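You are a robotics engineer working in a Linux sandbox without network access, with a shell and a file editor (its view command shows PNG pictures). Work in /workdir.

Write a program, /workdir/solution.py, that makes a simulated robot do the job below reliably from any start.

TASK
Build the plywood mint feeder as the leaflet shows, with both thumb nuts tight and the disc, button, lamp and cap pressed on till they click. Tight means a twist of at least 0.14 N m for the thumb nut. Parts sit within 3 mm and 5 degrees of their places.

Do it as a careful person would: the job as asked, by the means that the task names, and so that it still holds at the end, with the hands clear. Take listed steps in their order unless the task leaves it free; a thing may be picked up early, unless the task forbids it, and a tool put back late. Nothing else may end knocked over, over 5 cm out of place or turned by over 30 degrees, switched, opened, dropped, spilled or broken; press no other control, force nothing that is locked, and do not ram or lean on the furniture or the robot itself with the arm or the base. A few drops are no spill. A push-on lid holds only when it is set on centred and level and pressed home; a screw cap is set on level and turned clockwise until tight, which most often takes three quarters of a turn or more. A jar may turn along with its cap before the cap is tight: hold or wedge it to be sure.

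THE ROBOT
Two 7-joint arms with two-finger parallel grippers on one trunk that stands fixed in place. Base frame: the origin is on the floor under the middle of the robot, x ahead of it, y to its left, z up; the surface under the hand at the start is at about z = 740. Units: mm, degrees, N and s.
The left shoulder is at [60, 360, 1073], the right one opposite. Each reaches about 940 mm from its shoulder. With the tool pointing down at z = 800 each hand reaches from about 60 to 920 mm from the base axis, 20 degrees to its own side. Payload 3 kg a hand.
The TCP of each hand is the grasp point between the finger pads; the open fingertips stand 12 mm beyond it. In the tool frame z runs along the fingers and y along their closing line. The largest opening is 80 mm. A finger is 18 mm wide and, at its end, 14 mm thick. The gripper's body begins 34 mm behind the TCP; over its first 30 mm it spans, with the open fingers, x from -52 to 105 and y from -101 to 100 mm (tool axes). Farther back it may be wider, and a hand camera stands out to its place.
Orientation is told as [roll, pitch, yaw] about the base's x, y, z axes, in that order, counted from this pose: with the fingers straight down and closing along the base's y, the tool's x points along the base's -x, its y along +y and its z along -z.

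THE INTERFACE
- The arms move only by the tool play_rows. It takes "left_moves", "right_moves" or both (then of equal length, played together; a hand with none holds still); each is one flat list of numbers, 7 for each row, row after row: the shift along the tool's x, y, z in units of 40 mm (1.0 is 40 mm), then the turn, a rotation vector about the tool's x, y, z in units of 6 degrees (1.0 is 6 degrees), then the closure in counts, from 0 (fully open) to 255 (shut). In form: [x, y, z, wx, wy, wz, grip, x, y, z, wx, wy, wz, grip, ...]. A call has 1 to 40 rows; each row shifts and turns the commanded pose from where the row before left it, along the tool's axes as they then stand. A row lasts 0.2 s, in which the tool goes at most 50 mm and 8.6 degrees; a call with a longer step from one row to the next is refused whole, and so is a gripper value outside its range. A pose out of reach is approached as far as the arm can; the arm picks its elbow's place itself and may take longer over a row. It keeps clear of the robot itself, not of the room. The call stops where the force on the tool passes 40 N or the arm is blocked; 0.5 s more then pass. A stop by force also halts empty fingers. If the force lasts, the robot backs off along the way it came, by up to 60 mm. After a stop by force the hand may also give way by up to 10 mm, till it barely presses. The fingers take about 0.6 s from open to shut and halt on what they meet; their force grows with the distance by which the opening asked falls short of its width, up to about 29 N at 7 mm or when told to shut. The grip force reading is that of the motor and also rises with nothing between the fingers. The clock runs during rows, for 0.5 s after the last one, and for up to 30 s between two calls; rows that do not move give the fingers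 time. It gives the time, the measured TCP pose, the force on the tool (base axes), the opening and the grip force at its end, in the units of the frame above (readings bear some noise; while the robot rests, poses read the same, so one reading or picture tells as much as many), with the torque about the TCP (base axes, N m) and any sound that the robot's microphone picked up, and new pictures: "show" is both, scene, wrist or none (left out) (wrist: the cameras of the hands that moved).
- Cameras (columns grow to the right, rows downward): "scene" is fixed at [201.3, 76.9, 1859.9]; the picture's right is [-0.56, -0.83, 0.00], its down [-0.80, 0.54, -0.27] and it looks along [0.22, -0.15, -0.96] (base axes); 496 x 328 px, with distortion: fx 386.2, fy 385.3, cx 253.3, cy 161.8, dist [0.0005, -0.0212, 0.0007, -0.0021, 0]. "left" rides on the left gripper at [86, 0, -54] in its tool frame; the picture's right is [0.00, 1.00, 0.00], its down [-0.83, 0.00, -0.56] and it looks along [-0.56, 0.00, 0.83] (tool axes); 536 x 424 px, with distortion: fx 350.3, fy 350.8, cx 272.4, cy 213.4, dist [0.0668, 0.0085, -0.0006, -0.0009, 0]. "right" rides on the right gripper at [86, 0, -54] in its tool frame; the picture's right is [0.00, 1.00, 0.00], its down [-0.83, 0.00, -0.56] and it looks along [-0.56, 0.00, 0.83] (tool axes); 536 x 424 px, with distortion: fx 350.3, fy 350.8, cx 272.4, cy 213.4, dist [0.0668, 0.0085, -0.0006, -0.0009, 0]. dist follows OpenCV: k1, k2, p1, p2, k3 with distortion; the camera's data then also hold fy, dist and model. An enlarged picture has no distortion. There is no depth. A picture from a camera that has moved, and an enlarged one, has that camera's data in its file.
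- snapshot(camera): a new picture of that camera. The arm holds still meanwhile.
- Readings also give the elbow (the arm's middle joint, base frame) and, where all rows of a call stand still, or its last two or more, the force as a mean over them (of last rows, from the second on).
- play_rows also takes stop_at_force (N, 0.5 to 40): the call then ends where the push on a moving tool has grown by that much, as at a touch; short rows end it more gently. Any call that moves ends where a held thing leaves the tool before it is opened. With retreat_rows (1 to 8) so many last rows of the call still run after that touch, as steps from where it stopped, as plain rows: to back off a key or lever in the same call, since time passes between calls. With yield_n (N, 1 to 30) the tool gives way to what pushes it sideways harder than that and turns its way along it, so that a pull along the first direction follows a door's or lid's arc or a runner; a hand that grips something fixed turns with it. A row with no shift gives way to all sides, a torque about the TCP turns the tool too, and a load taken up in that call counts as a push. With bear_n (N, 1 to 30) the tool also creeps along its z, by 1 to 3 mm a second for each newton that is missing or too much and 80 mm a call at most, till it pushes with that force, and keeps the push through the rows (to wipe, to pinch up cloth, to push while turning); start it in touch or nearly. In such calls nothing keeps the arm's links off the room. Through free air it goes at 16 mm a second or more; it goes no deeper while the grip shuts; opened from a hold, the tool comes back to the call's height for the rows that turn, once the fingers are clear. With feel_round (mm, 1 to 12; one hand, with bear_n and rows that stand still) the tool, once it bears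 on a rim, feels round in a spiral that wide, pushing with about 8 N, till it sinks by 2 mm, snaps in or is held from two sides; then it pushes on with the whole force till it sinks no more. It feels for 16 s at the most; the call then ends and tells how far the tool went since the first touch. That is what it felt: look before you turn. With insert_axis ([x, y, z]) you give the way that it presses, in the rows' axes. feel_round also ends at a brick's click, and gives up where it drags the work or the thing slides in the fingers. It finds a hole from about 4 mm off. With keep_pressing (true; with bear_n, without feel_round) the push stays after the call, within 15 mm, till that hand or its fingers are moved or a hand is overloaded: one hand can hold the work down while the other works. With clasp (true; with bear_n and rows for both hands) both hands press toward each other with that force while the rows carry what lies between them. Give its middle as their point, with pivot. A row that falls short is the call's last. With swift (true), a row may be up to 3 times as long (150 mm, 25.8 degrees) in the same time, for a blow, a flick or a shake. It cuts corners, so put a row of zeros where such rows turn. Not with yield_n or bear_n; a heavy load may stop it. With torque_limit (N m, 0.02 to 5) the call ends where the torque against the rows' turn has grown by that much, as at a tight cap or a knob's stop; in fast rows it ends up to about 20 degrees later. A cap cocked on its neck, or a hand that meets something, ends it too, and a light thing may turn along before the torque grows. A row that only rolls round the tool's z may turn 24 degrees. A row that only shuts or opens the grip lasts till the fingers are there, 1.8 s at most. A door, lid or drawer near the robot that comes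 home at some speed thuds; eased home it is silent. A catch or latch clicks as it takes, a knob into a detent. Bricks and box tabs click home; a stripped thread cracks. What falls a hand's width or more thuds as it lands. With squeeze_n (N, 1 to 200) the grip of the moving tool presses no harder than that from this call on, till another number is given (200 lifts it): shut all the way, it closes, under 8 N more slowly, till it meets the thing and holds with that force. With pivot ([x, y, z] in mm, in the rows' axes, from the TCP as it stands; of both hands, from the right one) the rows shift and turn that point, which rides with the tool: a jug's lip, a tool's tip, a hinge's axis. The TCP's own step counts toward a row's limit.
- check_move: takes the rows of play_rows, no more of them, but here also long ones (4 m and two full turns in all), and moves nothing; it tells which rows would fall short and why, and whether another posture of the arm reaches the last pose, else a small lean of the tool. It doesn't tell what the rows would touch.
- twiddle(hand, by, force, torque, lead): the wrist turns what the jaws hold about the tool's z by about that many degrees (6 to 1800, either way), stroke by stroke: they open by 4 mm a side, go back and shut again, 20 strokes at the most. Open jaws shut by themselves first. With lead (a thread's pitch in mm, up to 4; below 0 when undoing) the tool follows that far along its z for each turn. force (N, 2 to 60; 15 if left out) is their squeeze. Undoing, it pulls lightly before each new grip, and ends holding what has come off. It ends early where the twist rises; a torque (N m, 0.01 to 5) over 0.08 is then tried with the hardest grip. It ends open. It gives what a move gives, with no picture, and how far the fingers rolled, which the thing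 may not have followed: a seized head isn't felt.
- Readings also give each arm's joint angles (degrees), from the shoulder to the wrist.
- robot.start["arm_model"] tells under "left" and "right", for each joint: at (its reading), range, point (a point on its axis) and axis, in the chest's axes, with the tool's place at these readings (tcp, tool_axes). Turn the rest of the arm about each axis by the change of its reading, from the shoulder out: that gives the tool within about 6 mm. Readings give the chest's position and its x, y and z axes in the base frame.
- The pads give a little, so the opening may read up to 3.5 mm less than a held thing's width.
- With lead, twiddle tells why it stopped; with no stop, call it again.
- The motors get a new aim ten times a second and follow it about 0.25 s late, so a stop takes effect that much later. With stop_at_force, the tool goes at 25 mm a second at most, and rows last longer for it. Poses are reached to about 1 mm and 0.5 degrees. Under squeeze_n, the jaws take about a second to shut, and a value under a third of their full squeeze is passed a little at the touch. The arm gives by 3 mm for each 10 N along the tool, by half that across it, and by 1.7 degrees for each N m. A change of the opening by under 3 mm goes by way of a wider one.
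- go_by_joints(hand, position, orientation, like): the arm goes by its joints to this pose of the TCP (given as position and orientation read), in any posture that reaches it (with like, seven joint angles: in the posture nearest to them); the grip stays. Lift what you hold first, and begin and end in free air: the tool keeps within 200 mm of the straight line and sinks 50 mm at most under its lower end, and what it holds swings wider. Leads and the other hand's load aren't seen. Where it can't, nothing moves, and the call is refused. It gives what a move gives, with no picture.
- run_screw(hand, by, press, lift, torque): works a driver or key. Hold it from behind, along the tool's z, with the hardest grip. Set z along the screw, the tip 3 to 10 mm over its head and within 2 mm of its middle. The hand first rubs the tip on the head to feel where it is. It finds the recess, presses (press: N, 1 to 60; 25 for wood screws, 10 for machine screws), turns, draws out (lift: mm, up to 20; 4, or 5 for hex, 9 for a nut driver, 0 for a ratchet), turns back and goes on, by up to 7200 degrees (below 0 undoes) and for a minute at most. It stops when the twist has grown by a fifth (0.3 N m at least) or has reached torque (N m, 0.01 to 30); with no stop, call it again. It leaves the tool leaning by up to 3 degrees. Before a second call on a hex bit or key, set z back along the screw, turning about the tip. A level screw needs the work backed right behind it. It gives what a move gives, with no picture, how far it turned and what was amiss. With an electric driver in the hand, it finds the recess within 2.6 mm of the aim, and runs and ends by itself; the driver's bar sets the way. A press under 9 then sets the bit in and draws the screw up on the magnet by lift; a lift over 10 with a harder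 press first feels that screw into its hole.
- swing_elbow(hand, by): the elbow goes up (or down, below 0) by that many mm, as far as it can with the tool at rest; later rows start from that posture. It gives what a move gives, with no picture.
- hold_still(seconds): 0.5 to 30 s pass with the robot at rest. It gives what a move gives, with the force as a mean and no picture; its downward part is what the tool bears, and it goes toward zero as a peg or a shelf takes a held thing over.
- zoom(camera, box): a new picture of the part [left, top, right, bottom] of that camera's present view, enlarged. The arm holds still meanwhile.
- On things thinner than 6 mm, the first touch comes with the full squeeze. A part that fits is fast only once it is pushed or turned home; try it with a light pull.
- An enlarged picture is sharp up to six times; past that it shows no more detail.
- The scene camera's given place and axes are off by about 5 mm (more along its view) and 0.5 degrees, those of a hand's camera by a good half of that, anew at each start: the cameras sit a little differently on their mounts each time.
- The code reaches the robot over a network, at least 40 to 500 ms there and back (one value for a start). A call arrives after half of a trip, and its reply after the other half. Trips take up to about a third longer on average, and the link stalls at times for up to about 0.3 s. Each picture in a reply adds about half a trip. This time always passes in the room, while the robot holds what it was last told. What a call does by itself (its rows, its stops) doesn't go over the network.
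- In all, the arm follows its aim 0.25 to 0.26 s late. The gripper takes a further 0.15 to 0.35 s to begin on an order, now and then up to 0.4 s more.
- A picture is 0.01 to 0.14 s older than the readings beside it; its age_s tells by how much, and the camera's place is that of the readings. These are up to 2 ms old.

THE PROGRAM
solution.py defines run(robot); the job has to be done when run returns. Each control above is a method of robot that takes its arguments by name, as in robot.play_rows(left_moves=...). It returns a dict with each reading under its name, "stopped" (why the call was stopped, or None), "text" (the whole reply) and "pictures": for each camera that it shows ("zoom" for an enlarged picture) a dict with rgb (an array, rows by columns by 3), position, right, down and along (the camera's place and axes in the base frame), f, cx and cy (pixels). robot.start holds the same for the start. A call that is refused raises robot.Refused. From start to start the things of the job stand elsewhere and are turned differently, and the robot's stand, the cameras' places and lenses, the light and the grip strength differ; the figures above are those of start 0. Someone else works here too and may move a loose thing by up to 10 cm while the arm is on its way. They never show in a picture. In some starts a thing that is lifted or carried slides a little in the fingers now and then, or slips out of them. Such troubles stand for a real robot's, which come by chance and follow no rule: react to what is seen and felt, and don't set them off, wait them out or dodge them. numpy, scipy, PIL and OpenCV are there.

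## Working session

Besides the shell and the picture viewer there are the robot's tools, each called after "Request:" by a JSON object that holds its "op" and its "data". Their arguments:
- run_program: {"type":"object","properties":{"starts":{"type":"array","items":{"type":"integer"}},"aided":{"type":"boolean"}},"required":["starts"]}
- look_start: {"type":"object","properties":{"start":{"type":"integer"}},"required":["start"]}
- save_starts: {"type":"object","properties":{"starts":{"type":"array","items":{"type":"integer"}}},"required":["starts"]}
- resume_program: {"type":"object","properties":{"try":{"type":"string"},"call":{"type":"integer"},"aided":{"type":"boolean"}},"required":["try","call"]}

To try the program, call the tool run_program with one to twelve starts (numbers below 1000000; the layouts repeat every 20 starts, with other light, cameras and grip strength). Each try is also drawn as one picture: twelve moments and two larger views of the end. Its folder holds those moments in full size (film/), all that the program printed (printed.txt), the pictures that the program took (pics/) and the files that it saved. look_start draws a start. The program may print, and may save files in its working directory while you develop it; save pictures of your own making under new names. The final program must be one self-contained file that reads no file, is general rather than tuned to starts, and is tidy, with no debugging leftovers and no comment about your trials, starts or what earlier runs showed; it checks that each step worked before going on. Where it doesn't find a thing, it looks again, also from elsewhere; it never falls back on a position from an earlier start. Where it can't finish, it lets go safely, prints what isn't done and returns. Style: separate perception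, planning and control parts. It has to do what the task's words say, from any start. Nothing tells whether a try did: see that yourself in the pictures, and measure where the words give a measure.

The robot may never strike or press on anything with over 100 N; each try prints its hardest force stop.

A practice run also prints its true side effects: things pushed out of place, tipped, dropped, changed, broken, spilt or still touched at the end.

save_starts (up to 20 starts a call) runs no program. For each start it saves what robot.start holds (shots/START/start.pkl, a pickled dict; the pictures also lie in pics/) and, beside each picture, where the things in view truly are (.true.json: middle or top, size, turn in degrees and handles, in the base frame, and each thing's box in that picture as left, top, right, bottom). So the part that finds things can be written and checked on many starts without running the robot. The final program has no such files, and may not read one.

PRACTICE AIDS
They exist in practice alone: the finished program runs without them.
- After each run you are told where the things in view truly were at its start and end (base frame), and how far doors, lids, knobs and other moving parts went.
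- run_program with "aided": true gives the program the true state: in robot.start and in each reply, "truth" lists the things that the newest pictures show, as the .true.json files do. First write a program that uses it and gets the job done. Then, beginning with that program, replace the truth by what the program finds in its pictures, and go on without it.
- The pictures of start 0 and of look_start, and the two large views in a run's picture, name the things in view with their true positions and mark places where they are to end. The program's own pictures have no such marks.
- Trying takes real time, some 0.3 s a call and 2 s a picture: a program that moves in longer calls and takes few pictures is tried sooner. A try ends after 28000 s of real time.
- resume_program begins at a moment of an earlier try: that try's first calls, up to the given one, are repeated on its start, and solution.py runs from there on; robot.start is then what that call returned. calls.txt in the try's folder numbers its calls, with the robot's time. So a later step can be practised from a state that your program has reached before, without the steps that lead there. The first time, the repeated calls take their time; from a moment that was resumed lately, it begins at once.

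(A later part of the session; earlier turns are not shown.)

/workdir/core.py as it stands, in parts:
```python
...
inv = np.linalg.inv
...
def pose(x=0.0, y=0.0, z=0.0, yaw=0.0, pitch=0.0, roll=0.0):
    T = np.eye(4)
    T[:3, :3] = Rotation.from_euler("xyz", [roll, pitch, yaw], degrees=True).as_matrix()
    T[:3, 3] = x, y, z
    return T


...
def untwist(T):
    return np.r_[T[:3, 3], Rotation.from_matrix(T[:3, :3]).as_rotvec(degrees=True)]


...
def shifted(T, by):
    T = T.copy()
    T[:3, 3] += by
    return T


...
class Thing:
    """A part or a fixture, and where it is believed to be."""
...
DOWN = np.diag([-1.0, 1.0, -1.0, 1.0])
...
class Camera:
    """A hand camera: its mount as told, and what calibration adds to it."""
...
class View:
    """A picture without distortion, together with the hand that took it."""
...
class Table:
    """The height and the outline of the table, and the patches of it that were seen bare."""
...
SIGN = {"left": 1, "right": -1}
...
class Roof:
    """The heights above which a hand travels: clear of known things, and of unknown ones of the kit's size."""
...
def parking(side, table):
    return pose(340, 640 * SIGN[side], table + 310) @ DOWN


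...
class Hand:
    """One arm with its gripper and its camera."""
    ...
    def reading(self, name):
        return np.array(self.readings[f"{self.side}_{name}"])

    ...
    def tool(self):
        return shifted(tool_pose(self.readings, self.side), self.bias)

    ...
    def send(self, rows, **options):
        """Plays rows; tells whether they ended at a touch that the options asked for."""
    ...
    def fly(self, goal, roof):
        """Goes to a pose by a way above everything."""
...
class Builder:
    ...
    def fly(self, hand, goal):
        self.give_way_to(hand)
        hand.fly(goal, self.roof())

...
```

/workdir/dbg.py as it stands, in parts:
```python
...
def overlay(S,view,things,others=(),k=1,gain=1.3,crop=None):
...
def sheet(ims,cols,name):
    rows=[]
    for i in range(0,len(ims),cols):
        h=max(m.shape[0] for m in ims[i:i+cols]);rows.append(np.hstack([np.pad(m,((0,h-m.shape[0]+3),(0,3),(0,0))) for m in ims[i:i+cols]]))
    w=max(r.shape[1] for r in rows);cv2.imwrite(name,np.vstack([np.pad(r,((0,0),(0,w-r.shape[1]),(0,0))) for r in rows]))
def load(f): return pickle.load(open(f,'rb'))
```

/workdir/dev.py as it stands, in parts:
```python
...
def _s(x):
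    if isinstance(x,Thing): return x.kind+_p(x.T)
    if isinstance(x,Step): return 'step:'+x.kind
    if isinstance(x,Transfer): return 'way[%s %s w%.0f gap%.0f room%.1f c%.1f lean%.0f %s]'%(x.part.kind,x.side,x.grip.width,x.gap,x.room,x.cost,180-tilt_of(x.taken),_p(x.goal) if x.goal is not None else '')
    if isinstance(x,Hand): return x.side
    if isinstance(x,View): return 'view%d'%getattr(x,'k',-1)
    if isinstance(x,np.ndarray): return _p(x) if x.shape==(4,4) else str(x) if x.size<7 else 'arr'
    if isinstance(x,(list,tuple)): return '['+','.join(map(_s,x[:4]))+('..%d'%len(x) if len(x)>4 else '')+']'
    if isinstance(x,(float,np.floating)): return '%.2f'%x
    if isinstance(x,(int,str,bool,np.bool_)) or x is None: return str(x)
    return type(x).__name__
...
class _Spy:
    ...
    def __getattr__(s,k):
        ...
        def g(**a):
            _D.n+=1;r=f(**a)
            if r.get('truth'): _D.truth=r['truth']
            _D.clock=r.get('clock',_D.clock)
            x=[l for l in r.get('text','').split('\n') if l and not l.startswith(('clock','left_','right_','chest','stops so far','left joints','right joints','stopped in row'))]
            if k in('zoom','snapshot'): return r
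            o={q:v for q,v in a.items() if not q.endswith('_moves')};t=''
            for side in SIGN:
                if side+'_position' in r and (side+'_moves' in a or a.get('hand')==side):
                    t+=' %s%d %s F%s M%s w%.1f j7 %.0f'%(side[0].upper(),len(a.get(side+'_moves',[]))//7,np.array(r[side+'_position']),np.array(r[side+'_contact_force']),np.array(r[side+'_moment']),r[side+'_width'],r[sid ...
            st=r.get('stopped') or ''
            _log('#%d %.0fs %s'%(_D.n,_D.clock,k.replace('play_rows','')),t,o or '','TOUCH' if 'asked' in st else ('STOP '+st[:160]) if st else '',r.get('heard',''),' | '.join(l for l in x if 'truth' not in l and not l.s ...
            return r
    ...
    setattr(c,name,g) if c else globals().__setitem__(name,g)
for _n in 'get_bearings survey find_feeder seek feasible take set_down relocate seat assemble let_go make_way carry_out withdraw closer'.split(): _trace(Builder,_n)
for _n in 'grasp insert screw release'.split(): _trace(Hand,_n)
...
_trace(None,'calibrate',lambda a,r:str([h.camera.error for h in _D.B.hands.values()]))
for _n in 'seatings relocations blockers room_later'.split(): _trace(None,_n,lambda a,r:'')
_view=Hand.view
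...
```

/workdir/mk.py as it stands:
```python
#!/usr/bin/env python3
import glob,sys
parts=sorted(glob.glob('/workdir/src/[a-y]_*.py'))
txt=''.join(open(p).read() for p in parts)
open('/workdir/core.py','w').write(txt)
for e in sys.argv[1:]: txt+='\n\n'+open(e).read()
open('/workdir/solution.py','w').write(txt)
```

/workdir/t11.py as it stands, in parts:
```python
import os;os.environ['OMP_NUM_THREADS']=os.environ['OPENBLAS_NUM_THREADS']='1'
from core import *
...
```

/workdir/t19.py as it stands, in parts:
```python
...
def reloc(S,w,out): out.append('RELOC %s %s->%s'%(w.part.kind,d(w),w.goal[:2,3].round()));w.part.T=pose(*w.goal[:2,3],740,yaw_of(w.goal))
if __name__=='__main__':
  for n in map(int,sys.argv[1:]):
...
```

```bash
cd /workdir; python3 - <<'EOF'
s=open('dev.py').read()
s=s.replace("""    if isinstance(x,(list,tuple)): return '['+','.join(map(_s,x[:4]))+('..%d'%len(x) if len(x)>4 else '')+']'""",
"""    if isinstance(x,(list,tuple)): return '[%d]'%len(x) if len(x)>2 or (x and not isinstance(x[0],(Transfer,View))) else '['+','.join(map(_s,x))+']'""")
s=s.replace("'seatings relocations blockers room_later'","'relocations blockers'").replace("'get_bearings survey find_feeder seek feasible take set_down relocate seat assemble let_go make_way carry_out withdraw closer'","'get_bearings survey find_feeder seek take set_down relocate seat let_go make_way carry_out withdraw closer'")
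s=s.replace("if k in('zoom','snapshot'): return r","if k in('zoom','snapshot') or 'every row is in reach' in r.get('text',''): return r")
open('dev.py','w').write(s)
EOF
cat > vw.py <<'EOF'
# load a saved view: lv(run folder, k)
import os;os.environ['OMP_NUM_THREADS']=os.environ['OPENBLAS_NUM_THREADS']='1'
import core,dbg,sys,glob
from core import *
def folder(r):
    return r if '/' in r else glob.glob('/workdir/runs/%03d_start%s'%(int(r.split('_')[0]),r.split('_')[1]))[0]
def lv(r,k,cams=None):
    d=dbg.load('%s/v%03d.pkl'%(folder(r),k));c=Camera.__new__(Camera);vars(c).update(d['cam'][d['side']])
    if cams: c=cams[d['side']]
    p=dict(d['pic']);p['rgb']=cv2.imdecode(p['rgb'],1);v=View(p,c,d['width']);v.d=d
    return v,[Thing(a,T) for a,T,_ in d['things']]
def table(r):
    v,_=lv(r,22);cams={}
    for s in SIGN: cams[s]=Camera.__new__(Camera);vars(cams[s]).update(v.d['cam'][s])
    return Table([lv(r,k,cams)[0] for k in range(1,13)],v.d['table'])
if __name__=='__main__':
    ims=[]
    for a in sys.argv[1:]:
        r,ks,*kind=a.split(':')
        for k in ks.split(','):
            v,W=lv(r,int(k));sel=[t for t in W if not kind or t.kind in kind[0].split(',')]
            im=dbg.overlay(core,v,sel,W,k=1 if v.size[0]>600 or len(sys.argv)>3 or ks.count(',')>3 else 1.5);cv2.putText(im,'%s v%s'%(r,k),(4,16),0,.55,(0,255,255),1);ims.append(im)
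    dbg.sheet(ims,3 if len(ims)!=4 else 2,'/workdir/v/a.png')
EOF
grep -n -E "sight|align|TOUCH" runs/018_start40/log.txt | cut -c1-200 | sed -n 8,40p
```

```text
176:        #60 191s   L7 [444.3 -26.  772.1] F[-0.2  0.8  1.1] M[-0.02  0.02 -0.03] w50.9 j7 -34 {'stop_at_force': 8} TOUCH  
182:    = sight_feeder(view27, 0.50) -> True base(478.1 -39.2 739.9 y-94.0 t0.0) belief-truth [ 0.05 -0.19 -0.05] yaw 0.0 cpu0.4
183:    = sight_fitted(dish(442.8 -26.7 746.9 y116.0 t0.0), view27) -> True (443.5 -26.1 747.4 y116.2 t0.0) belief-truth [ 0.52 -0.16  0.5 ] yaw 87.2 cpu0.2
195:      = sight(battery(523.6 307.8 740.4 y93.7 t0.0), view28, 110) -> False (523.6 307.8 740.4 y93.7 t0.0) belief-truth [-0.45 -0.3  -0.25] yaw -0.3 cpu1.0
200:        = sight(battery(523.6 307.8 740.4 y93.7 t0.0), view29, 170) -> True (523.1 308.4 740.4 y94.0 t0.0) belief-truth [-1.    0.28 -0.25] yaw -0.0 cpu0.3
211:      = sight(battery(523.1 308.4 740.4 y94.0 t0.0), view30, 110) -> False (523.1 308.4 740.4 y94.0 t0.0) belief-truth [-1.    0.28 -0.25] yaw -0.0 cpu1.0
216:        = sight(battery(523.1 308.4 740.4 y94.0 t0.0), view31, 170) -> True (522.6 308.6 740.4 y94.0 t0.0) belief-truth [-1.47  0.46 -0.25] yaw 0.0 cpu0.3
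227:      = sight(battery(522.6 308.6 740.4 y94.0 t0.0), view32, 110) -> False (522.6 308.6 740.4 y94.0 t0.0) belief-truth [-1.47  0.46 -0.25] yaw 0.0 cpu1.2
232:        = sight(battery(522.6 308.6 740.4 y94.0 t0.0), view33, 170) -> True (523.5 308.6 740.4 y93.8 t0.0) belief-truth [-0.64  0.47 -0.25] yaw -0.2 cpu0.3
243:      = sight(battery(523.5 308.6 740.4 y93.8 t0.0), view34, 110) -> False (523.5 308.6 740.4 y93.8 t0.0) belief-truth [-0.64  0.47 -0.25] yaw -0.2 cpu1.2
248:        = sight(battery(523.5 308.6 740.4 y93.8 t0.0), view35, 170) -> True (523.2 308.3 740.4 y93.8 t0.0) belief-truth [-0.9   0.17 -0.25] yaw -0.2 cpu0.3
259:      = sight(battery(523.2 308.3 740.4 y93.8 t0.0), view36, 110) -> False (523.2 308.3 740.4 y93.8 t0.0) belief-truth [-0.9   0.17 -0.25] yaw -0.2 cpu1.0
264:        = sight(battery(523.2 308.3 740.4 y93.8 t0.0), view37, 170) -> True (523.3 308.4 740.4 y93.6 t0.0) belief-truth [-0.75  0.34 -0.25] yaw -0.4 cpu0.4
275:      = sight(battery(523.3 308.4 740.4 y93.6 t0.0), view38, 110) -> False (523.3 308.4 740.4 y93.6 t0.0) belief-truth [-0.75  0.34 -0.25] yaw -0.4 cpu1.0
280:        = sight(battery(523.3 308.4 740.4 y93.6 t0.0), view39, 170) -> True (523.4 308.3 740.4 y93.9 t0.0) belief-truth [-0.72  0.23 -0.25] yaw -0.1 cpu0.3
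291:      = sight(battery(523.4 308.3 740.4 y93.9 t0.0), view40, 110) -> False (523.4 308.3 740.4 y93.9 t0.0) belief-truth [-0.72  0.23 -0.25] yaw -0.1 cpu1.0
296:        = sight(battery(523.4 308.3 740.4 y93.9 t0.0), view41, 170) -> True (523.2 308.7 740.4 y94.0 t0.0) belief-truth [-0.93  0.55 -0.25] yaw 0.0 cpu0.3
308:      = sight(battery(523.2 308.7 740.4 y94.0 t0.0), view42, 110) -> False (523.2 308.7 740.4 y94.0 t0.0) belief-truth [-0.93  0.55 -0.25] yaw 0.0 cpu1.4
313:        = sight(battery(523.2 308.7 740.4 y94.0 t0.0), view43, 170) -> True (523.2 308.8 740.4 y93.3 t0.0) belief-truth [-0.91  0.7  -0.25] yaw -0.7 cpu0.3
323:      = sight(battery(523.2 308.8 740.4 y93.3 t0.0), view44, 110) -> True (524.1 308.5 740.4 y93.5 t0.0) belief-truth [ 0.01  0.42 -0.25] yaw -0.5 cpu0.4
330:      = sight_held(battery(484.3 39.6 800.3 y-93.6 t0.4), view45, False) -> 0.92 (483.6 39.2 800.3 y-93.5 t1.8) belief-truth [-0.5   0.14 -0.36] yaw -0.5 cpu0.3
331:      = sight_feeder(view46, 0.50) -> True base(477.6 -38.8 740.3 y-94.0 t0.0) belief-truth [-0.38  0.18  0.32] yaw 0.0 cpu0.4
336:        #118 297s   L7 [485.6  40.3 773. ] F[0.5 0.5 0.2] M[ 0.01 -0.03  0.04] w25.3 j7 -180 {'stop_at_force': 4} TOUCH  
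337:        #119 298s   L7 [485.6  40.3 772.9] F[0.4 0.3 0.8] M[ 0.   -0.04  0.02] w25.3 j7 -180 {'stop_at_force': 8} TOUCH  
343:    = sight_feeder(view47, 0.50) -> True base(478.0 -38.8 740.0 y-94.0 t0.0) belief-truth [-0.02  0.22  0.02] yaw -0.0 cpu0.4
344:    = sight_fitted(battery(483.4 39.0 747.0 y-94.0 t0.0), view47) -> True (483.4 38.3 747.4 y-93.8 t0.0) belief-truth [-0.48  0.24 -0.25] yaw 0.2 cpu0.1
354:      = sight(board(489.2 149.3 750.4 y-101.2 t0.0), view48, 110) -> False (489.2 149.3 750.4 y-101.2 t0.0) belief-truth [ 0.17 -0.68  0.45] yaw -0.2 cpu1.4
359:        = sight(board(489.2 149.3 750.4 y-101.2 t0.0), view49, 170) -> True (488.9 150.1 750.4 y-101.1 t0.0) belief-truth [-0.06  0.09  0.45] yaw -0.1 cpu0.5
370:      = sight(board(488.9 150.1 750.4 y-101.1 t0.0), view50, 110) -> False (488.9 150.1 750.4 y-101.1 t0.0) belief-truth [-0.06  0.09  0.45] yaw -0.1 cpu0.6
375:        = sight(board(488.9 150.1 750.4 y-101.1 t0.0), view51, 170) -> True (488.9 150.2 750.4 y-101.0 t0.0) belief-truth [-0.06  0.22  0.45] yaw -0.0 cpu0.5
386:      = sight(board(488.9 150.2 750.4 y-101.0 t0.0), view52, 110) -> False (488.9 150.2 750.4 y-101.0 t0.0) belief-truth [-0.06  0.22  0.45] yaw -0.0 cpu0.5
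391:        = sight(board(488.9 150.2 750.4 y-101.0 t0.0), view53, 170) -> True (488.7 150.2 750.4 y-101.2 t0.0) belief-truth [-0.26  0.17  0.45] yaw -0.2 cpu0.4
402:      = sight(board(488.7 150.2 750.4 y-101.2 t0.0), view54, 110) -> False (488.7 150.2 750.4 y-101.2 t0.0) belief-truth [-0.26  0.17  0.45] yaw -0.2 cpu0.7
```

```bash
cd /workdir; sed -n 170,183p runs/018_start40/log.txt | cut -c1-200;  sed -n 323,344p runs/018_start40/log.txt | cut -c1-200; python3 vw.py 18_40:28,48,45:battery,board 18_43:30,31,32:board,battery
```

```text
        #54 185s   L4 [445.1 -26.7 777.4] F[0.4 0.6 0.9] M[-0.05 -0.03  0.  ] w50.9 j7 -35 {'stop_at_force': 4}   
        #55 186s   L1 [445.  -26.7 777.4] F[ 0.3 -0.4 -0.2] M[-0.01  0.04 -0.02] w50.9 j7 -34 {'stop_at_force': 4}   
        #56 187s   L1 [443.9 -26.3 776.4] F[ 0.4  0.1 -0.4] M[ 0.    0.03 -0.04] w50.9 j7 -35 {'stop_at_force': 4}   
        #57 187s   L1 [444.  -26.5 777.4] F[-0.1 -0.2  0.5] M[ 0.02 -0.02  0.01] w50.9 j7 -35 {'stop_at_force': 4}   
        #58 188s   L1 [444.2 -27.3 777. ] F[0.8 0.1 0.4] M[0.01 0.   0.01] w50.9 j7 -34 {'stop_at_force': 4}   
        #59 190s   L7 [443.7 -27.8 774.7] F[-0.3 -0.4  0.3] M[ 0.   -0.01 -0.01] w50.9 j7 -34 {'stop_at_force': 4} TOUCH  
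        #60 191s   L7 [444.3 -26.  772.1] F[-0.2  0.8  1.1] M[-0.02  0.02 -0.03] w50.9 j7 -34 {'stop_at_force': 8} TOUCH  
        #61 203s   L2 [443.2 -25.5 769.3] F[-0.5 -0.4  1.1] M[0.04 0.02 0.  ] w50.9 j7 -32 {'bear_n': 8, 'feel_round': 2.5} STOP stopped in row 2 (left hand): it sank and bears again, or is held from 
      < insert True
    > release()
      #62 204s   L1 [443.2 -25.5 769.3] F[ 0.  -0.2  0.2] M[-0.01 -0.01 -0.01] w59.2 j7 -32    
      #63 206s   L6 [442.3 -26.3 828.6] F[ 0.2 -0.3  0.7] M[0.   0.   0.03] w59.2 j7 -37    
    = sight_feeder(view27, 0.50) -> True base(478.1 -39.2 739.9 y-94.0 t0.0) belief-truth [ 0.05 -0.19 -0.05] yaw 0.0 cpu0.4
    = sight_fitted(dish(442.8 -26.7 746.9 y116.0 t0.0), view27) -> True (443.5 -26.1 747.4 y116.2 t0.0) belief-truth [ 0.52 -0.16  0.5 ] yaw 87.2 cpu0.2
      = sight(battery(523.2 308.8 740.4 y93.3 t0.0), view44, 110) -> True (524.1 308.5 740.4 y93.5 t0.0) belief-truth [ 0.01  0.42 -0.25] yaw -0.5 cpu0.4
      > grasp(battery(524.1 308.5 740.4 y93.5 t0.0), Grip, 38)
        #109 281s   L5 [523.  308.8 760.7] F[-0.4  0.  -0.6] M[-0.05  0.02 -0.03] w37.4 j7 -41 {'stop_at_force': 6}   
        #110 282s   L1 [522.9 308.6 760.5] F[-0.8  0.2  0.7] M[ 0.04 -0.01 -0.02] w25.3 j7 -41    
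        #111 284s   L3 [522.8 307.7 791.1] F[ 0.8 -0.5 -0.1] M[-0.01 -0.01  0.  ] w25.3 j7 -39 {'stop_at_force': 12}   
    > seat(left, step:battery, -0.00)
      #112 290s   L31 [485.2  39.3 820.4] F[-0.8 -0.1 -0.4] M[-0.02 -0.01  0.04] w25.3 j7 -175    
      = sight_held(battery(484.3 39.6 800.3 y-93.6 t0.4), view45, False) -> 0.92 (483.6 39.2 800.3 y-93.5 t1.8) belief-truth [-0.5   0.14 -0.36] yaw -0.5 cpu0.3
      = sight_feeder(view46, 0.50) -> True base(477.6 -38.8 740.3 y-94.0 t0.0) belief-truth [-0.38  0.18  0.32] yaw 0.0 cpu0.4
      > insert((483.1 39.0 747.3 y-94.0 t0.0), 5.00, [8,12], False)
        #115 294s   L4 [483.7  37.6 775.1] F[0.  0.2 0.3] M[0.02 0.01 0.  ] w25.3 j7 -179 {'stop_at_force': 4}   
        #116 295s   L1 [486.1  38.8 775.1] F[ 0.2 -0.9 -0.4] M[-0.03  0.02  0.01] w25.3 j7 -180 {'stop_at_force': 4}   
        #117 295s   L1 [485.5  39.1 775.7] F[ 0.5  0.5 -0.8] M[-0.03 -0.04  0.02] w25.3 j7 -180 {'stop_at_force': 4}   
        #118 297s   L7 [485.6  40.3 773. ] F[0.5 0.5 0.2] M[ 0.01 -0.03  0.04] w25.3 j7 -180 {'stop_at_force': 4} TOUCH  
        #119 298s   L7 [485.6  40.3 772.9] F[0.4 0.3 0.8] M[ 0.   -0.04  0.02] w25.3 j7 -180 {'stop_at_force': 8} TOUCH  
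        #120 302s   L2 [485.1  38.1 767.8] F[ 0.  -0.4  1.7] M[ 0.04 -0.01  0.  ] w25.3 j7 -180 {'bear_n': 8, 'feel_round': 2.5} STOP stopped in row 2 (left hand): it sank and bears again, or is held 
      < insert True
    > release()
      #121 304s   L1 [485.1  38.1 767.8] F[ 0.7  0.5 -0.8] M[ 0.02 -0.03 -0.02] w33.6 j7 -180    
      #122 306s   L6 [485.1  38.6 827.9] F[-0.2  0.1  0.2] M[ 0.   -0.04 -0.01] w33.6 j7 -175    
    = sight_feeder(view47, 0.50) -> True base(478.0 -38.8 740.0 y-94.0 t0.0) belief-truth [-0.02  0.22  0.02] yaw -0.0 cpu0.4
    = sight_fitted(battery(483.4 39.0 747.0 y-94.0 t0.0), view47) -> True (483.4 38.3 747.4 y-93.8 t0.0) belief-truth [-0.48  0.24 -0.25] yaw 0.2 cpu0.1
```

View /workdir/v/a.png

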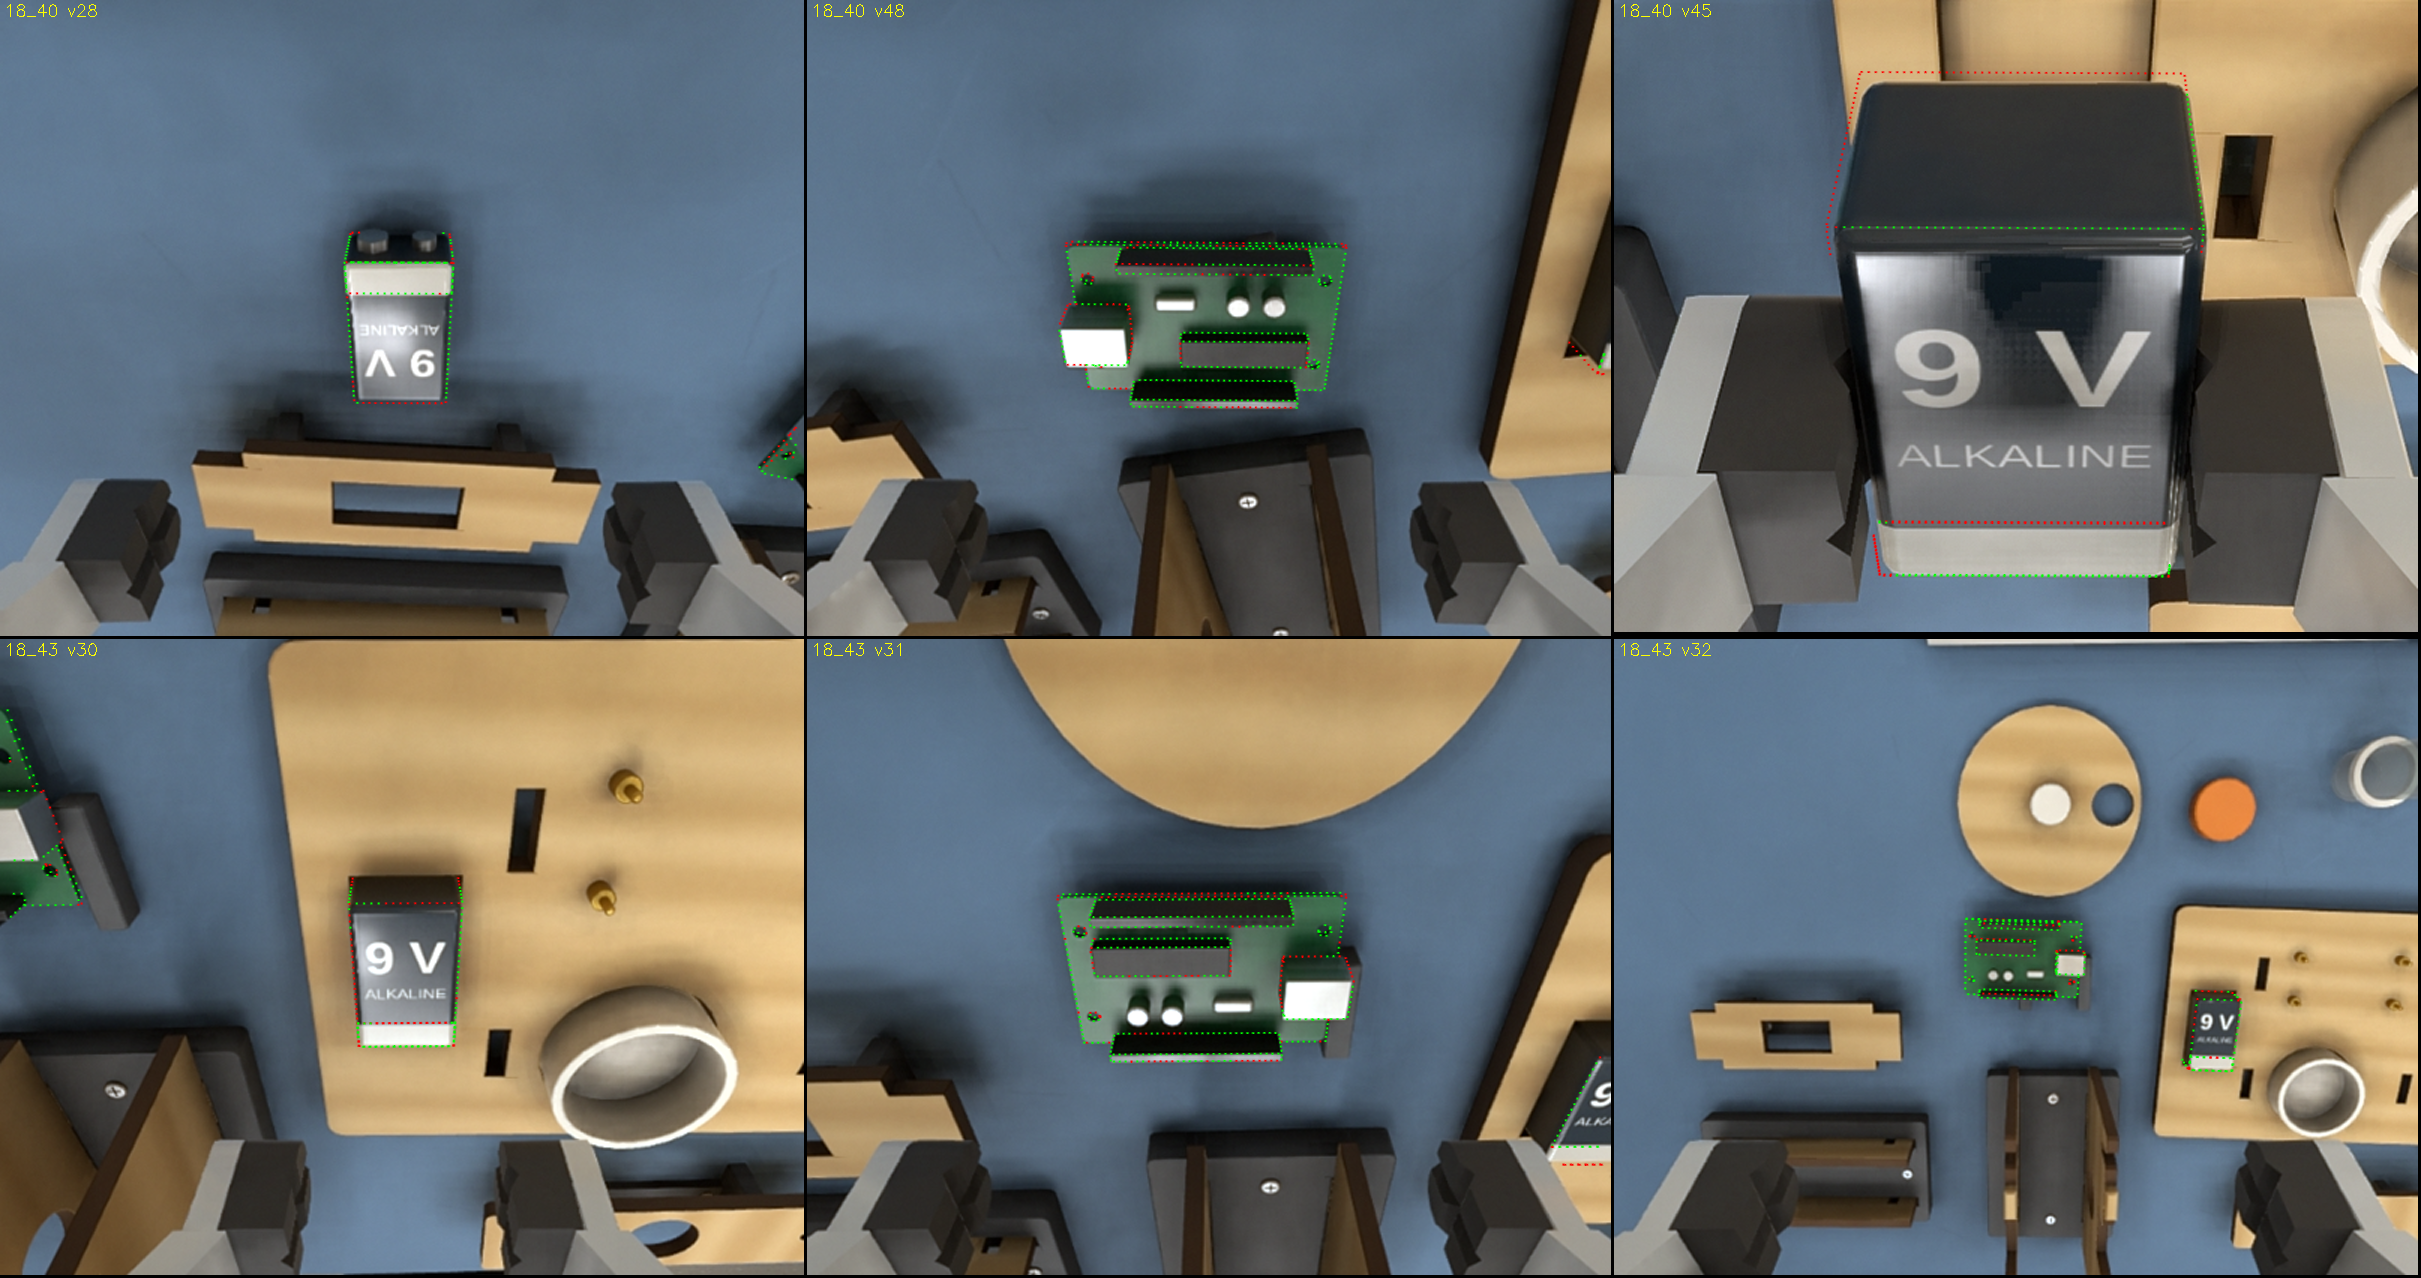

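```bash
cd /workdir; cat > e5.py <<'EOF'
import pickle
def run(robot):
    np.set_printoptions(precision=2,suppress=True,linewidth=200)
    rd=dict(robot.start);H={s:Hand(robot,s,rd) for s in SIGN};roof=Roof([],740);out=[]
    for side,spots in (('left',[(480,-40,-40),(485,40,170),(450,150,60)]),('right',[(480,-40,30)])):
        h=H[side];o=H['right' if side=='left' else 'left'];o.fly(parking(o.side,740),roof)
        for x,y,yaw in spots:
            h.fly(pose(x,y,930,yaw)@DOWN,roof);C=h.tool
            def go(tag,d,n=1,**o):
                nonlocal C
                G=shifted(C,d);rows=[[*map(float,untwist(inv(C)@G)/n/[40,40,40,6,6,6]),0]]*n;h.send(rows,**o);C=G
                e=np.r_[h.tool[:3,3]-C[:3,3],untwist(h.tool@inv(C))[3:]];out.append((side,x,y,tag,d,e,h.reading('joint angles')))
            for rep in range(2):
                go('down20',(0,0,-20),stop_at_force=4)
                for k in range(6): go('down4',(0,0,-4),2 if rep else 1,stop_at_force=4)
                go('still',(0,0,0),5)
                go('side',(.7,0,0),stop_at_force=4);go('down4',(0,0,-4),stop_at_force=4)
                go('side',(-.7,.7,0),stop_at_force=4);go('down4',(0,0,-4),stop_at_force=4)
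                go('both',(.7,0,-4),stop_at_force=4);go('both',(-.7,-.7,-4),stop_at_force=4)
                go('up',(0,0,60),3)
    pickle.dump(out,open('out.pkl','wb'))
EOF
python3 mk.py e5.py
```

```text
(no output)
```

Request:
{"op": "run_program", "data": {"starts": [0], "aided": true}}

```text
start 0: the program ran to its end; ended at 149 s after 126 calls; force stops 0; side effects: none; picture: runs/019_start0/film.png
truly, at the start (base frame, mm): feeder base middle [480.0, -39.0, 751.0], turned -94.0 degrees; side wall middle [370.0, 175.0, 790.0], turned -90.0 degrees; cross brace middle [338.0, 305.0, 758.0], turned -90.0 degrees; side wall middle [370.0, 125.0, 790.0], turned -90.0 degrees; cross brace middle [382.0, 305.0, 758.0], turned -90.0 degrees; servo plate middle [460.0, 305.0, 759.0], turned -90.0 degrees; controller board middle [489.0, 151.0, 756.0], turned -101.0 degrees; block battery middle [523.0, 308.0, 749.0], turned 94.0 degrees; catch dish middle [624.0, -5.0, 750.0], turned -93.0 degrees; hopper bridge middle [332.0, -40.0, 759.0], turned 0.0 degrees; feeder deck middle [385.0, -290.0, 785.0], turned -90.0 degrees; servo middle [455.0, -451.0, 766.0], turned -151.0 degrees; spacer middle [649.0, -254.0, 752.0], turned 100.0 degrees; spacer middle [289.0, -85.0, 752.0], turned 11.0 degrees; hopper tube middle [628.0, -367.0, 782.0], turned 48.0 degrees; start button middle [632.0, -434.0, 756.0], turned -32.0 degrees
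truly, at the end (base frame, mm): feeder base middle [480.0, -39.0, 751.0], turned -94.0 degrees; side wall middle [370.0, 175.0, 790.0], turned -90.0 degrees; cross brace middle [338.0, 305.0, 758.0], turned -90.0 degrees; side wall middle [370.0, 125.0, 790.0], turned -90.0 degrees; cross brace middle [382.0, 305.0, 758.0], turned -90.0 degrees; servo plate middle [460.0, 305.0, 759.0], turned -90.0 degrees; controller board middle [489.0, 151.0, 756.0], turned -101.0 degrees; block battery middle [523.0, 308.0, 749.0], turned 94.0 degrees; catch dish middle [624.0, -5.0, 750.0], turned -93.0 degrees; hopper bridge middle [332.0, -40.0, 759.0], turned 0.0 degrees; feeder deck middle [385.0, -290.0, 785.0], turned -90.0 degrees; spacer middle [649.0, -254.0, 752.0], turned 100.0 degrees; spacer middle [289.0, -85.0, 752.0], turned 11.0 degrees; hopper tube middle [628.0, -367.0, 782.0], turned 48.0 degrees; start button middle [632.0, -434.0, 756.0], turned -32.0 degrees; pilot lamp middle [281.0, -176.0, 756.0], turned 117.0 degrees
```

```bash
cd /workdir; python3 -c "
import dbg,glob,numpy as np
o=dbg.load(sorted(glob.glob('runs/*/out.pkl'))[-1])
for k in range(0,len(o),30):
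    print(o[k][:3])
    for a,b in zip(o[k:k+15],o[k+15:k+30]): print('%-7s'%a[3],'%-18s'%str(a[4]),' '.join('%5.2f'%v for v in a[5]),' | ',' '.join('%5.2f'%v for v in b[5]))
"
```

```text
('left', 480, -40)
down20  (0, 0, -20)        -0.10  0.00  0.50  0.00 -0.00  0.10  |   0.30  0.30 -0.30  0.00 -0.00  0.10
down4   (0, 0, -4)          0.10 -0.10  0.80  0.00 -0.00  0.10  |   0.20  0.10 -0.10  0.00 -0.00  0.10
down4   (0, 0, -4)          0.10 -0.10  0.30  0.00 -0.00  0.10  |   0.40  0.20 -0.10  0.00 -0.00  0.10
down4   (0, 0, -4)         -0.10 -0.30  0.00  0.00 -0.00  0.10  |   0.40  0.20  0.00  0.00 -0.00  0.10
down4   (0, 0, -4)          0.10 -0.10  0.10  0.00 -0.00  0.10  |   0.20  0.30  0.50  0.00 -0.00  0.10
down4   (0, 0, -4)         -0.50  0.60  0.80  0.00 -0.00  0.10  |   0.40  0.10  0.20  0.00 -0.00  0.10
down4   (0, 0, -4)         -0.60  0.30  0.30  0.00 -0.00  0.10  |   0.30  0.10 -0.20  0.00 -0.00  0.10
still   (0, 0, 0)          -0.50  0.40  0.30  0.00 -0.00  0.10  |   0.30  0.10  0.00  0.00 -0.00  0.10
side    (0.7, 0, 0)         0.30  0.70  0.20  0.00 -0.00  0.10  |  -0.40  0.10  0.00  0.00 -0.00  0.10
down4   (0, 0, -4)          0.00  0.70 -0.20  0.00 -0.00  0.10  |  -0.40  0.10 -0.40  0.00 -0.00  0.10
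side    (-0.7, 0.7, 0)      0.50  0.20  0.00  0.00 -0.00  0.10  |   0.40 -0.70 -0.30  0.00 -0.00  0.10
down4   (0, 0, -4)          0.80  0.20  0.30  0.00 -0.00  0.10  |  -0.20 -0.00  0.20  0.00 -0.00  0.10
both    (0.7, 0, -4)        0.10  0.10  0.20  0.00 -0.00  0.10  |  -0.20  0.80  0.30  0.00 -0.00  0.10
both    (-0.7, -0.7, -4)    0.10  0.20 -0.80  0.00 -0.00  0.10  |  -0.30  0.90  0.60  0.00 -0.00  0.10
up      (0, 0, 60)          0.90  0.80 -0.40 -0.06 -0.08  0.10  |   0.40  0.70  0.30 -0.06 -0.08  0.10
('left', 485, 40)
down20  (0, 0, -20)         0.00 -0.20 -0.10  0.00  0.00 -0.00  |  -0.30 -0.30  0.50  0.00  0.00 -0.00
down4   (0, 0, -4)          0.40  0.60 -0.40  0.02  0.10  0.10  |  -0.30 -0.20  0.50  0.00  0.00  0.10
down4   (0, 0, -4)          0.30  0.50 -0.70  0.00  0.00  0.10  |  -0.40 -0.10 -0.10  0.00  0.00  0.10
down4   (0, 0, -4)          0.60  0.30 -0.30  0.00  0.00  0.10  |   0.00 -0.10  0.20  0.00  0.00  0.10
down4   (0, 0, -4)         -0.10 -0.40 -0.10  0.00  0.00 -0.00  |   0.00  0.10  0.50  0.00  0.00  0.10
down4   (0, 0, -4)         -0.30 -0.50 -0.20  0.02  0.10  0.10  |  -0.30  0.20  0.00  0.02  0.10  0.10
down4   (0, 0, -4)          0.10 -0.20  0.30  0.00  0.00  0.10  |   0.80 -0.50  0.30  0.00  0.00  0.10
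still   (0, 0, 0)           0.20 -0.10  0.30  0.00  0.00  0.10  |   0.80 -0.40  0.30  0.00  0.00  0.10
side    (0.7, 0, 0)         0.30 -0.70  0.50  0.00  0.00  0.10  |   0.10 -0.40  0.30  0.00  0.00  0.10
down4   (0, 0, -4)          0.40 -0.90 -0.10  0.00  0.00  0.10  |   0.10 -0.40  0.60  0.00  0.00  0.10
side    (-0.7, 0.7, 0)      0.50 -0.00 -0.30  0.00  0.00  0.10  |  -0.30 -0.40  0.60  0.00  0.00  0.10
down4   (0, 0, -4)         -0.10 -0.60  0.20  0.02  0.10  0.10  |   0.00 -0.50  0.00  0.02  0.10  0.10
both    (0.7, 0, -4)       -0.40 -0.10  0.60  0.02  0.10  0.10  |   0.70 -0.00  0.10  0.00  0.00  0.10
both    (-0.7, -0.7, -4)    0.00 -0.30  0.00  0.00  0.00  0.10  |  -0.10  0.10 -0.50  0.00  0.00  0.10
up      (0, 0, 60)         -0.40 -0.30  0.20 -0.10  0.02  0.10  |   0.60  0.30  0.60  0.00  0.00  0.10
('left', 450, 150)
down20  (0, 0, -20)         0.60 -0.10  0.20  0.00 -0.00 -0.10  |   0.50 -0.40 -0.20  0.00 -0.00 -0.10
down4   (0, 0, -4)          1.60  0.80  0.10  0.00 -0.00 -0.10  |   0.70 -0.50 -0.20  0.00 -0.00 -0.10
down4   (0, 0, -4)          1.00  0.40 -0.20  0.00 -0.00 -0.10  |   0.70  0.50 -0.20 -0.05 -0.09 -0.10
down4   (0, 0, -4)          0.00  1.00 -0.30  0.00 -0.00 -0.10  |   0.50  0.40  0.30  0.00 -0.00 -0.10
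down4   (0, 0, -4)          1.00  0.40 -0.10 -0.05 -0.09 -0.10  |   1.00  0.10 -0.20  0.00 -0.00 -0.10
down4   (0, 0, -4)          0.90  0.60 -0.40  0.00 -0.00 -0.10  |   0.70  0.00 -0.30  0.00 -0.00 -0.10
down4   (0, 0, -4)          1.00  0.40 -0.50  0.00 -0.00 -0.10  |   0.70  0.10 -0.10  0.00 -0.00 -0.10
still   (0, 0, 0)           1.10  0.40 -0.50  0.00 -0.00 -0.10  |   0.80  0.10  0.00  0.00 -0.00 -0.10
side    (0.7, 0, 0)         0.40  0.30 -0.50  0.00 -0.00 -0.10  |   0.10  0.10  0.00  0.00 -0.00 -0.10
down4   (0, 0, -4)          0.60  0.20 -0.20 -0.05 -0.09 -0.10  |   0.50 -0.10  0.00 -0.05 -0.09 -0.10
side    (-0.7, 0.7, 0)      0.50 -0.30 -0.20 -0.05 -0.09 -0.10  |   0.70  1.00 -0.30  0.00 -0.00 -0.10
down4   (0, 0, -4)          1.20  0.80  0.10  0.00 -0.00 -0.10  |   0.80  0.70  0.20  0.00 -0.00 -0.10
both    (0.7, 0, -4)        0.10  0.20 -0.10  0.00 -0.00 -0.10  |   0.10  0.60  0.00  0.00 -0.00 -0.10
both    (-0.7, -0.7, -4)    1.70  0.60  0.60  0.00 -0.00 -0.10  |   0.20  0.20  0.40 -0.05 -0.09 -0.10
up      (0, 0, 60)          0.00  0.10 -0.80  0.00 -0.00 -0.10  |   0.60 -0.20 -0.50  0.00 -0.00 -0.10
('right', 480, -40)
down20  (0, 0, -20)         0.20  0.00 -0.60  0.04  0.14 -0.10  |   0.40  0.30 -0.90  0.09  0.05 -0.00
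down4   (0, 0, -4)          0.30 -0.20 -0.20  0.09  0.05 -0.00  |   0.40 -0.10 -0.70  0.09  0.05 -0.00
down4   (0, 0, -4)          0.40  0.00 -0.50  0.09  0.05 -0.00  |   0.50 -0.10 -0.20  0.09  0.05 -0.00
down4   (0, 0, -4)          0.30  0.00 -0.50  0.09  0.05 -0.00  |   0.40 -0.10 -0.20  0.09  0.05 -0.00
down4   (0, 0, -4)          0.30 -0.20  0.00  0.09  0.05 -0.00  |   0.60  0.00 -0.30  0.09  0.05 -0.00
down4   (0, 0, -4)          0.60  0.00 -0.30  0.09  0.05 -0.00  |   0.70 -0.20 -0.70  0.09  0.05 -0.00
down4   (0, 0, -4)          0.60 -0.10 -0.30  0.09  0.05 -0.00  |   0.80 -0.20 -0.40  0.09  0.05 -0.00
still   (0, 0, 0)           0.60 -0.10 -0.30  0.09  0.05 -0.00  |   0.90 -0.20 -0.30  0.09  0.05 -0.00
side    (0.7, 0, 0)         0.30  0.90 -0.20  0.09  0.05 -0.00  |   0.20 -0.20 -0.30  0.09  0.05 -0.00
down4   (0, 0, -4)          0.40  1.00 -0.70  0.09  0.05 -0.00  |   0.40  0.70 -0.40  0.09  0.05 -0.00
side    (-0.7, 0.7, 0)      0.00  0.80 -0.90  0.09  0.05 -0.00  |   0.50  0.40 -0.10  0.09  0.05 -0.00
down4   (0, 0, -4)         -0.40  0.40 -0.40  0.09  0.05 -0.00  |   0.60  0.40 -0.30  0.09  0.05 -0.00
both    (0.7, 0, -4)        1.00  0.30 -0.90  0.09  0.05 -0.00  |   1.20 -0.40 -0.20  0.09  0.05 -0.00
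both    (-0.7, -0.7, -4)    0.50  0.70 -1.10  0.04  0.14 -0.00  |   0.30  0.10 -0.40  0.04  0.14 -0.00
up      (0, 0, 60)          0.50  0.10 -1.30  0.09  0.05 -0.00  |  -0.10 -0.30 -1.10  0.09  0.05 -0.00
```

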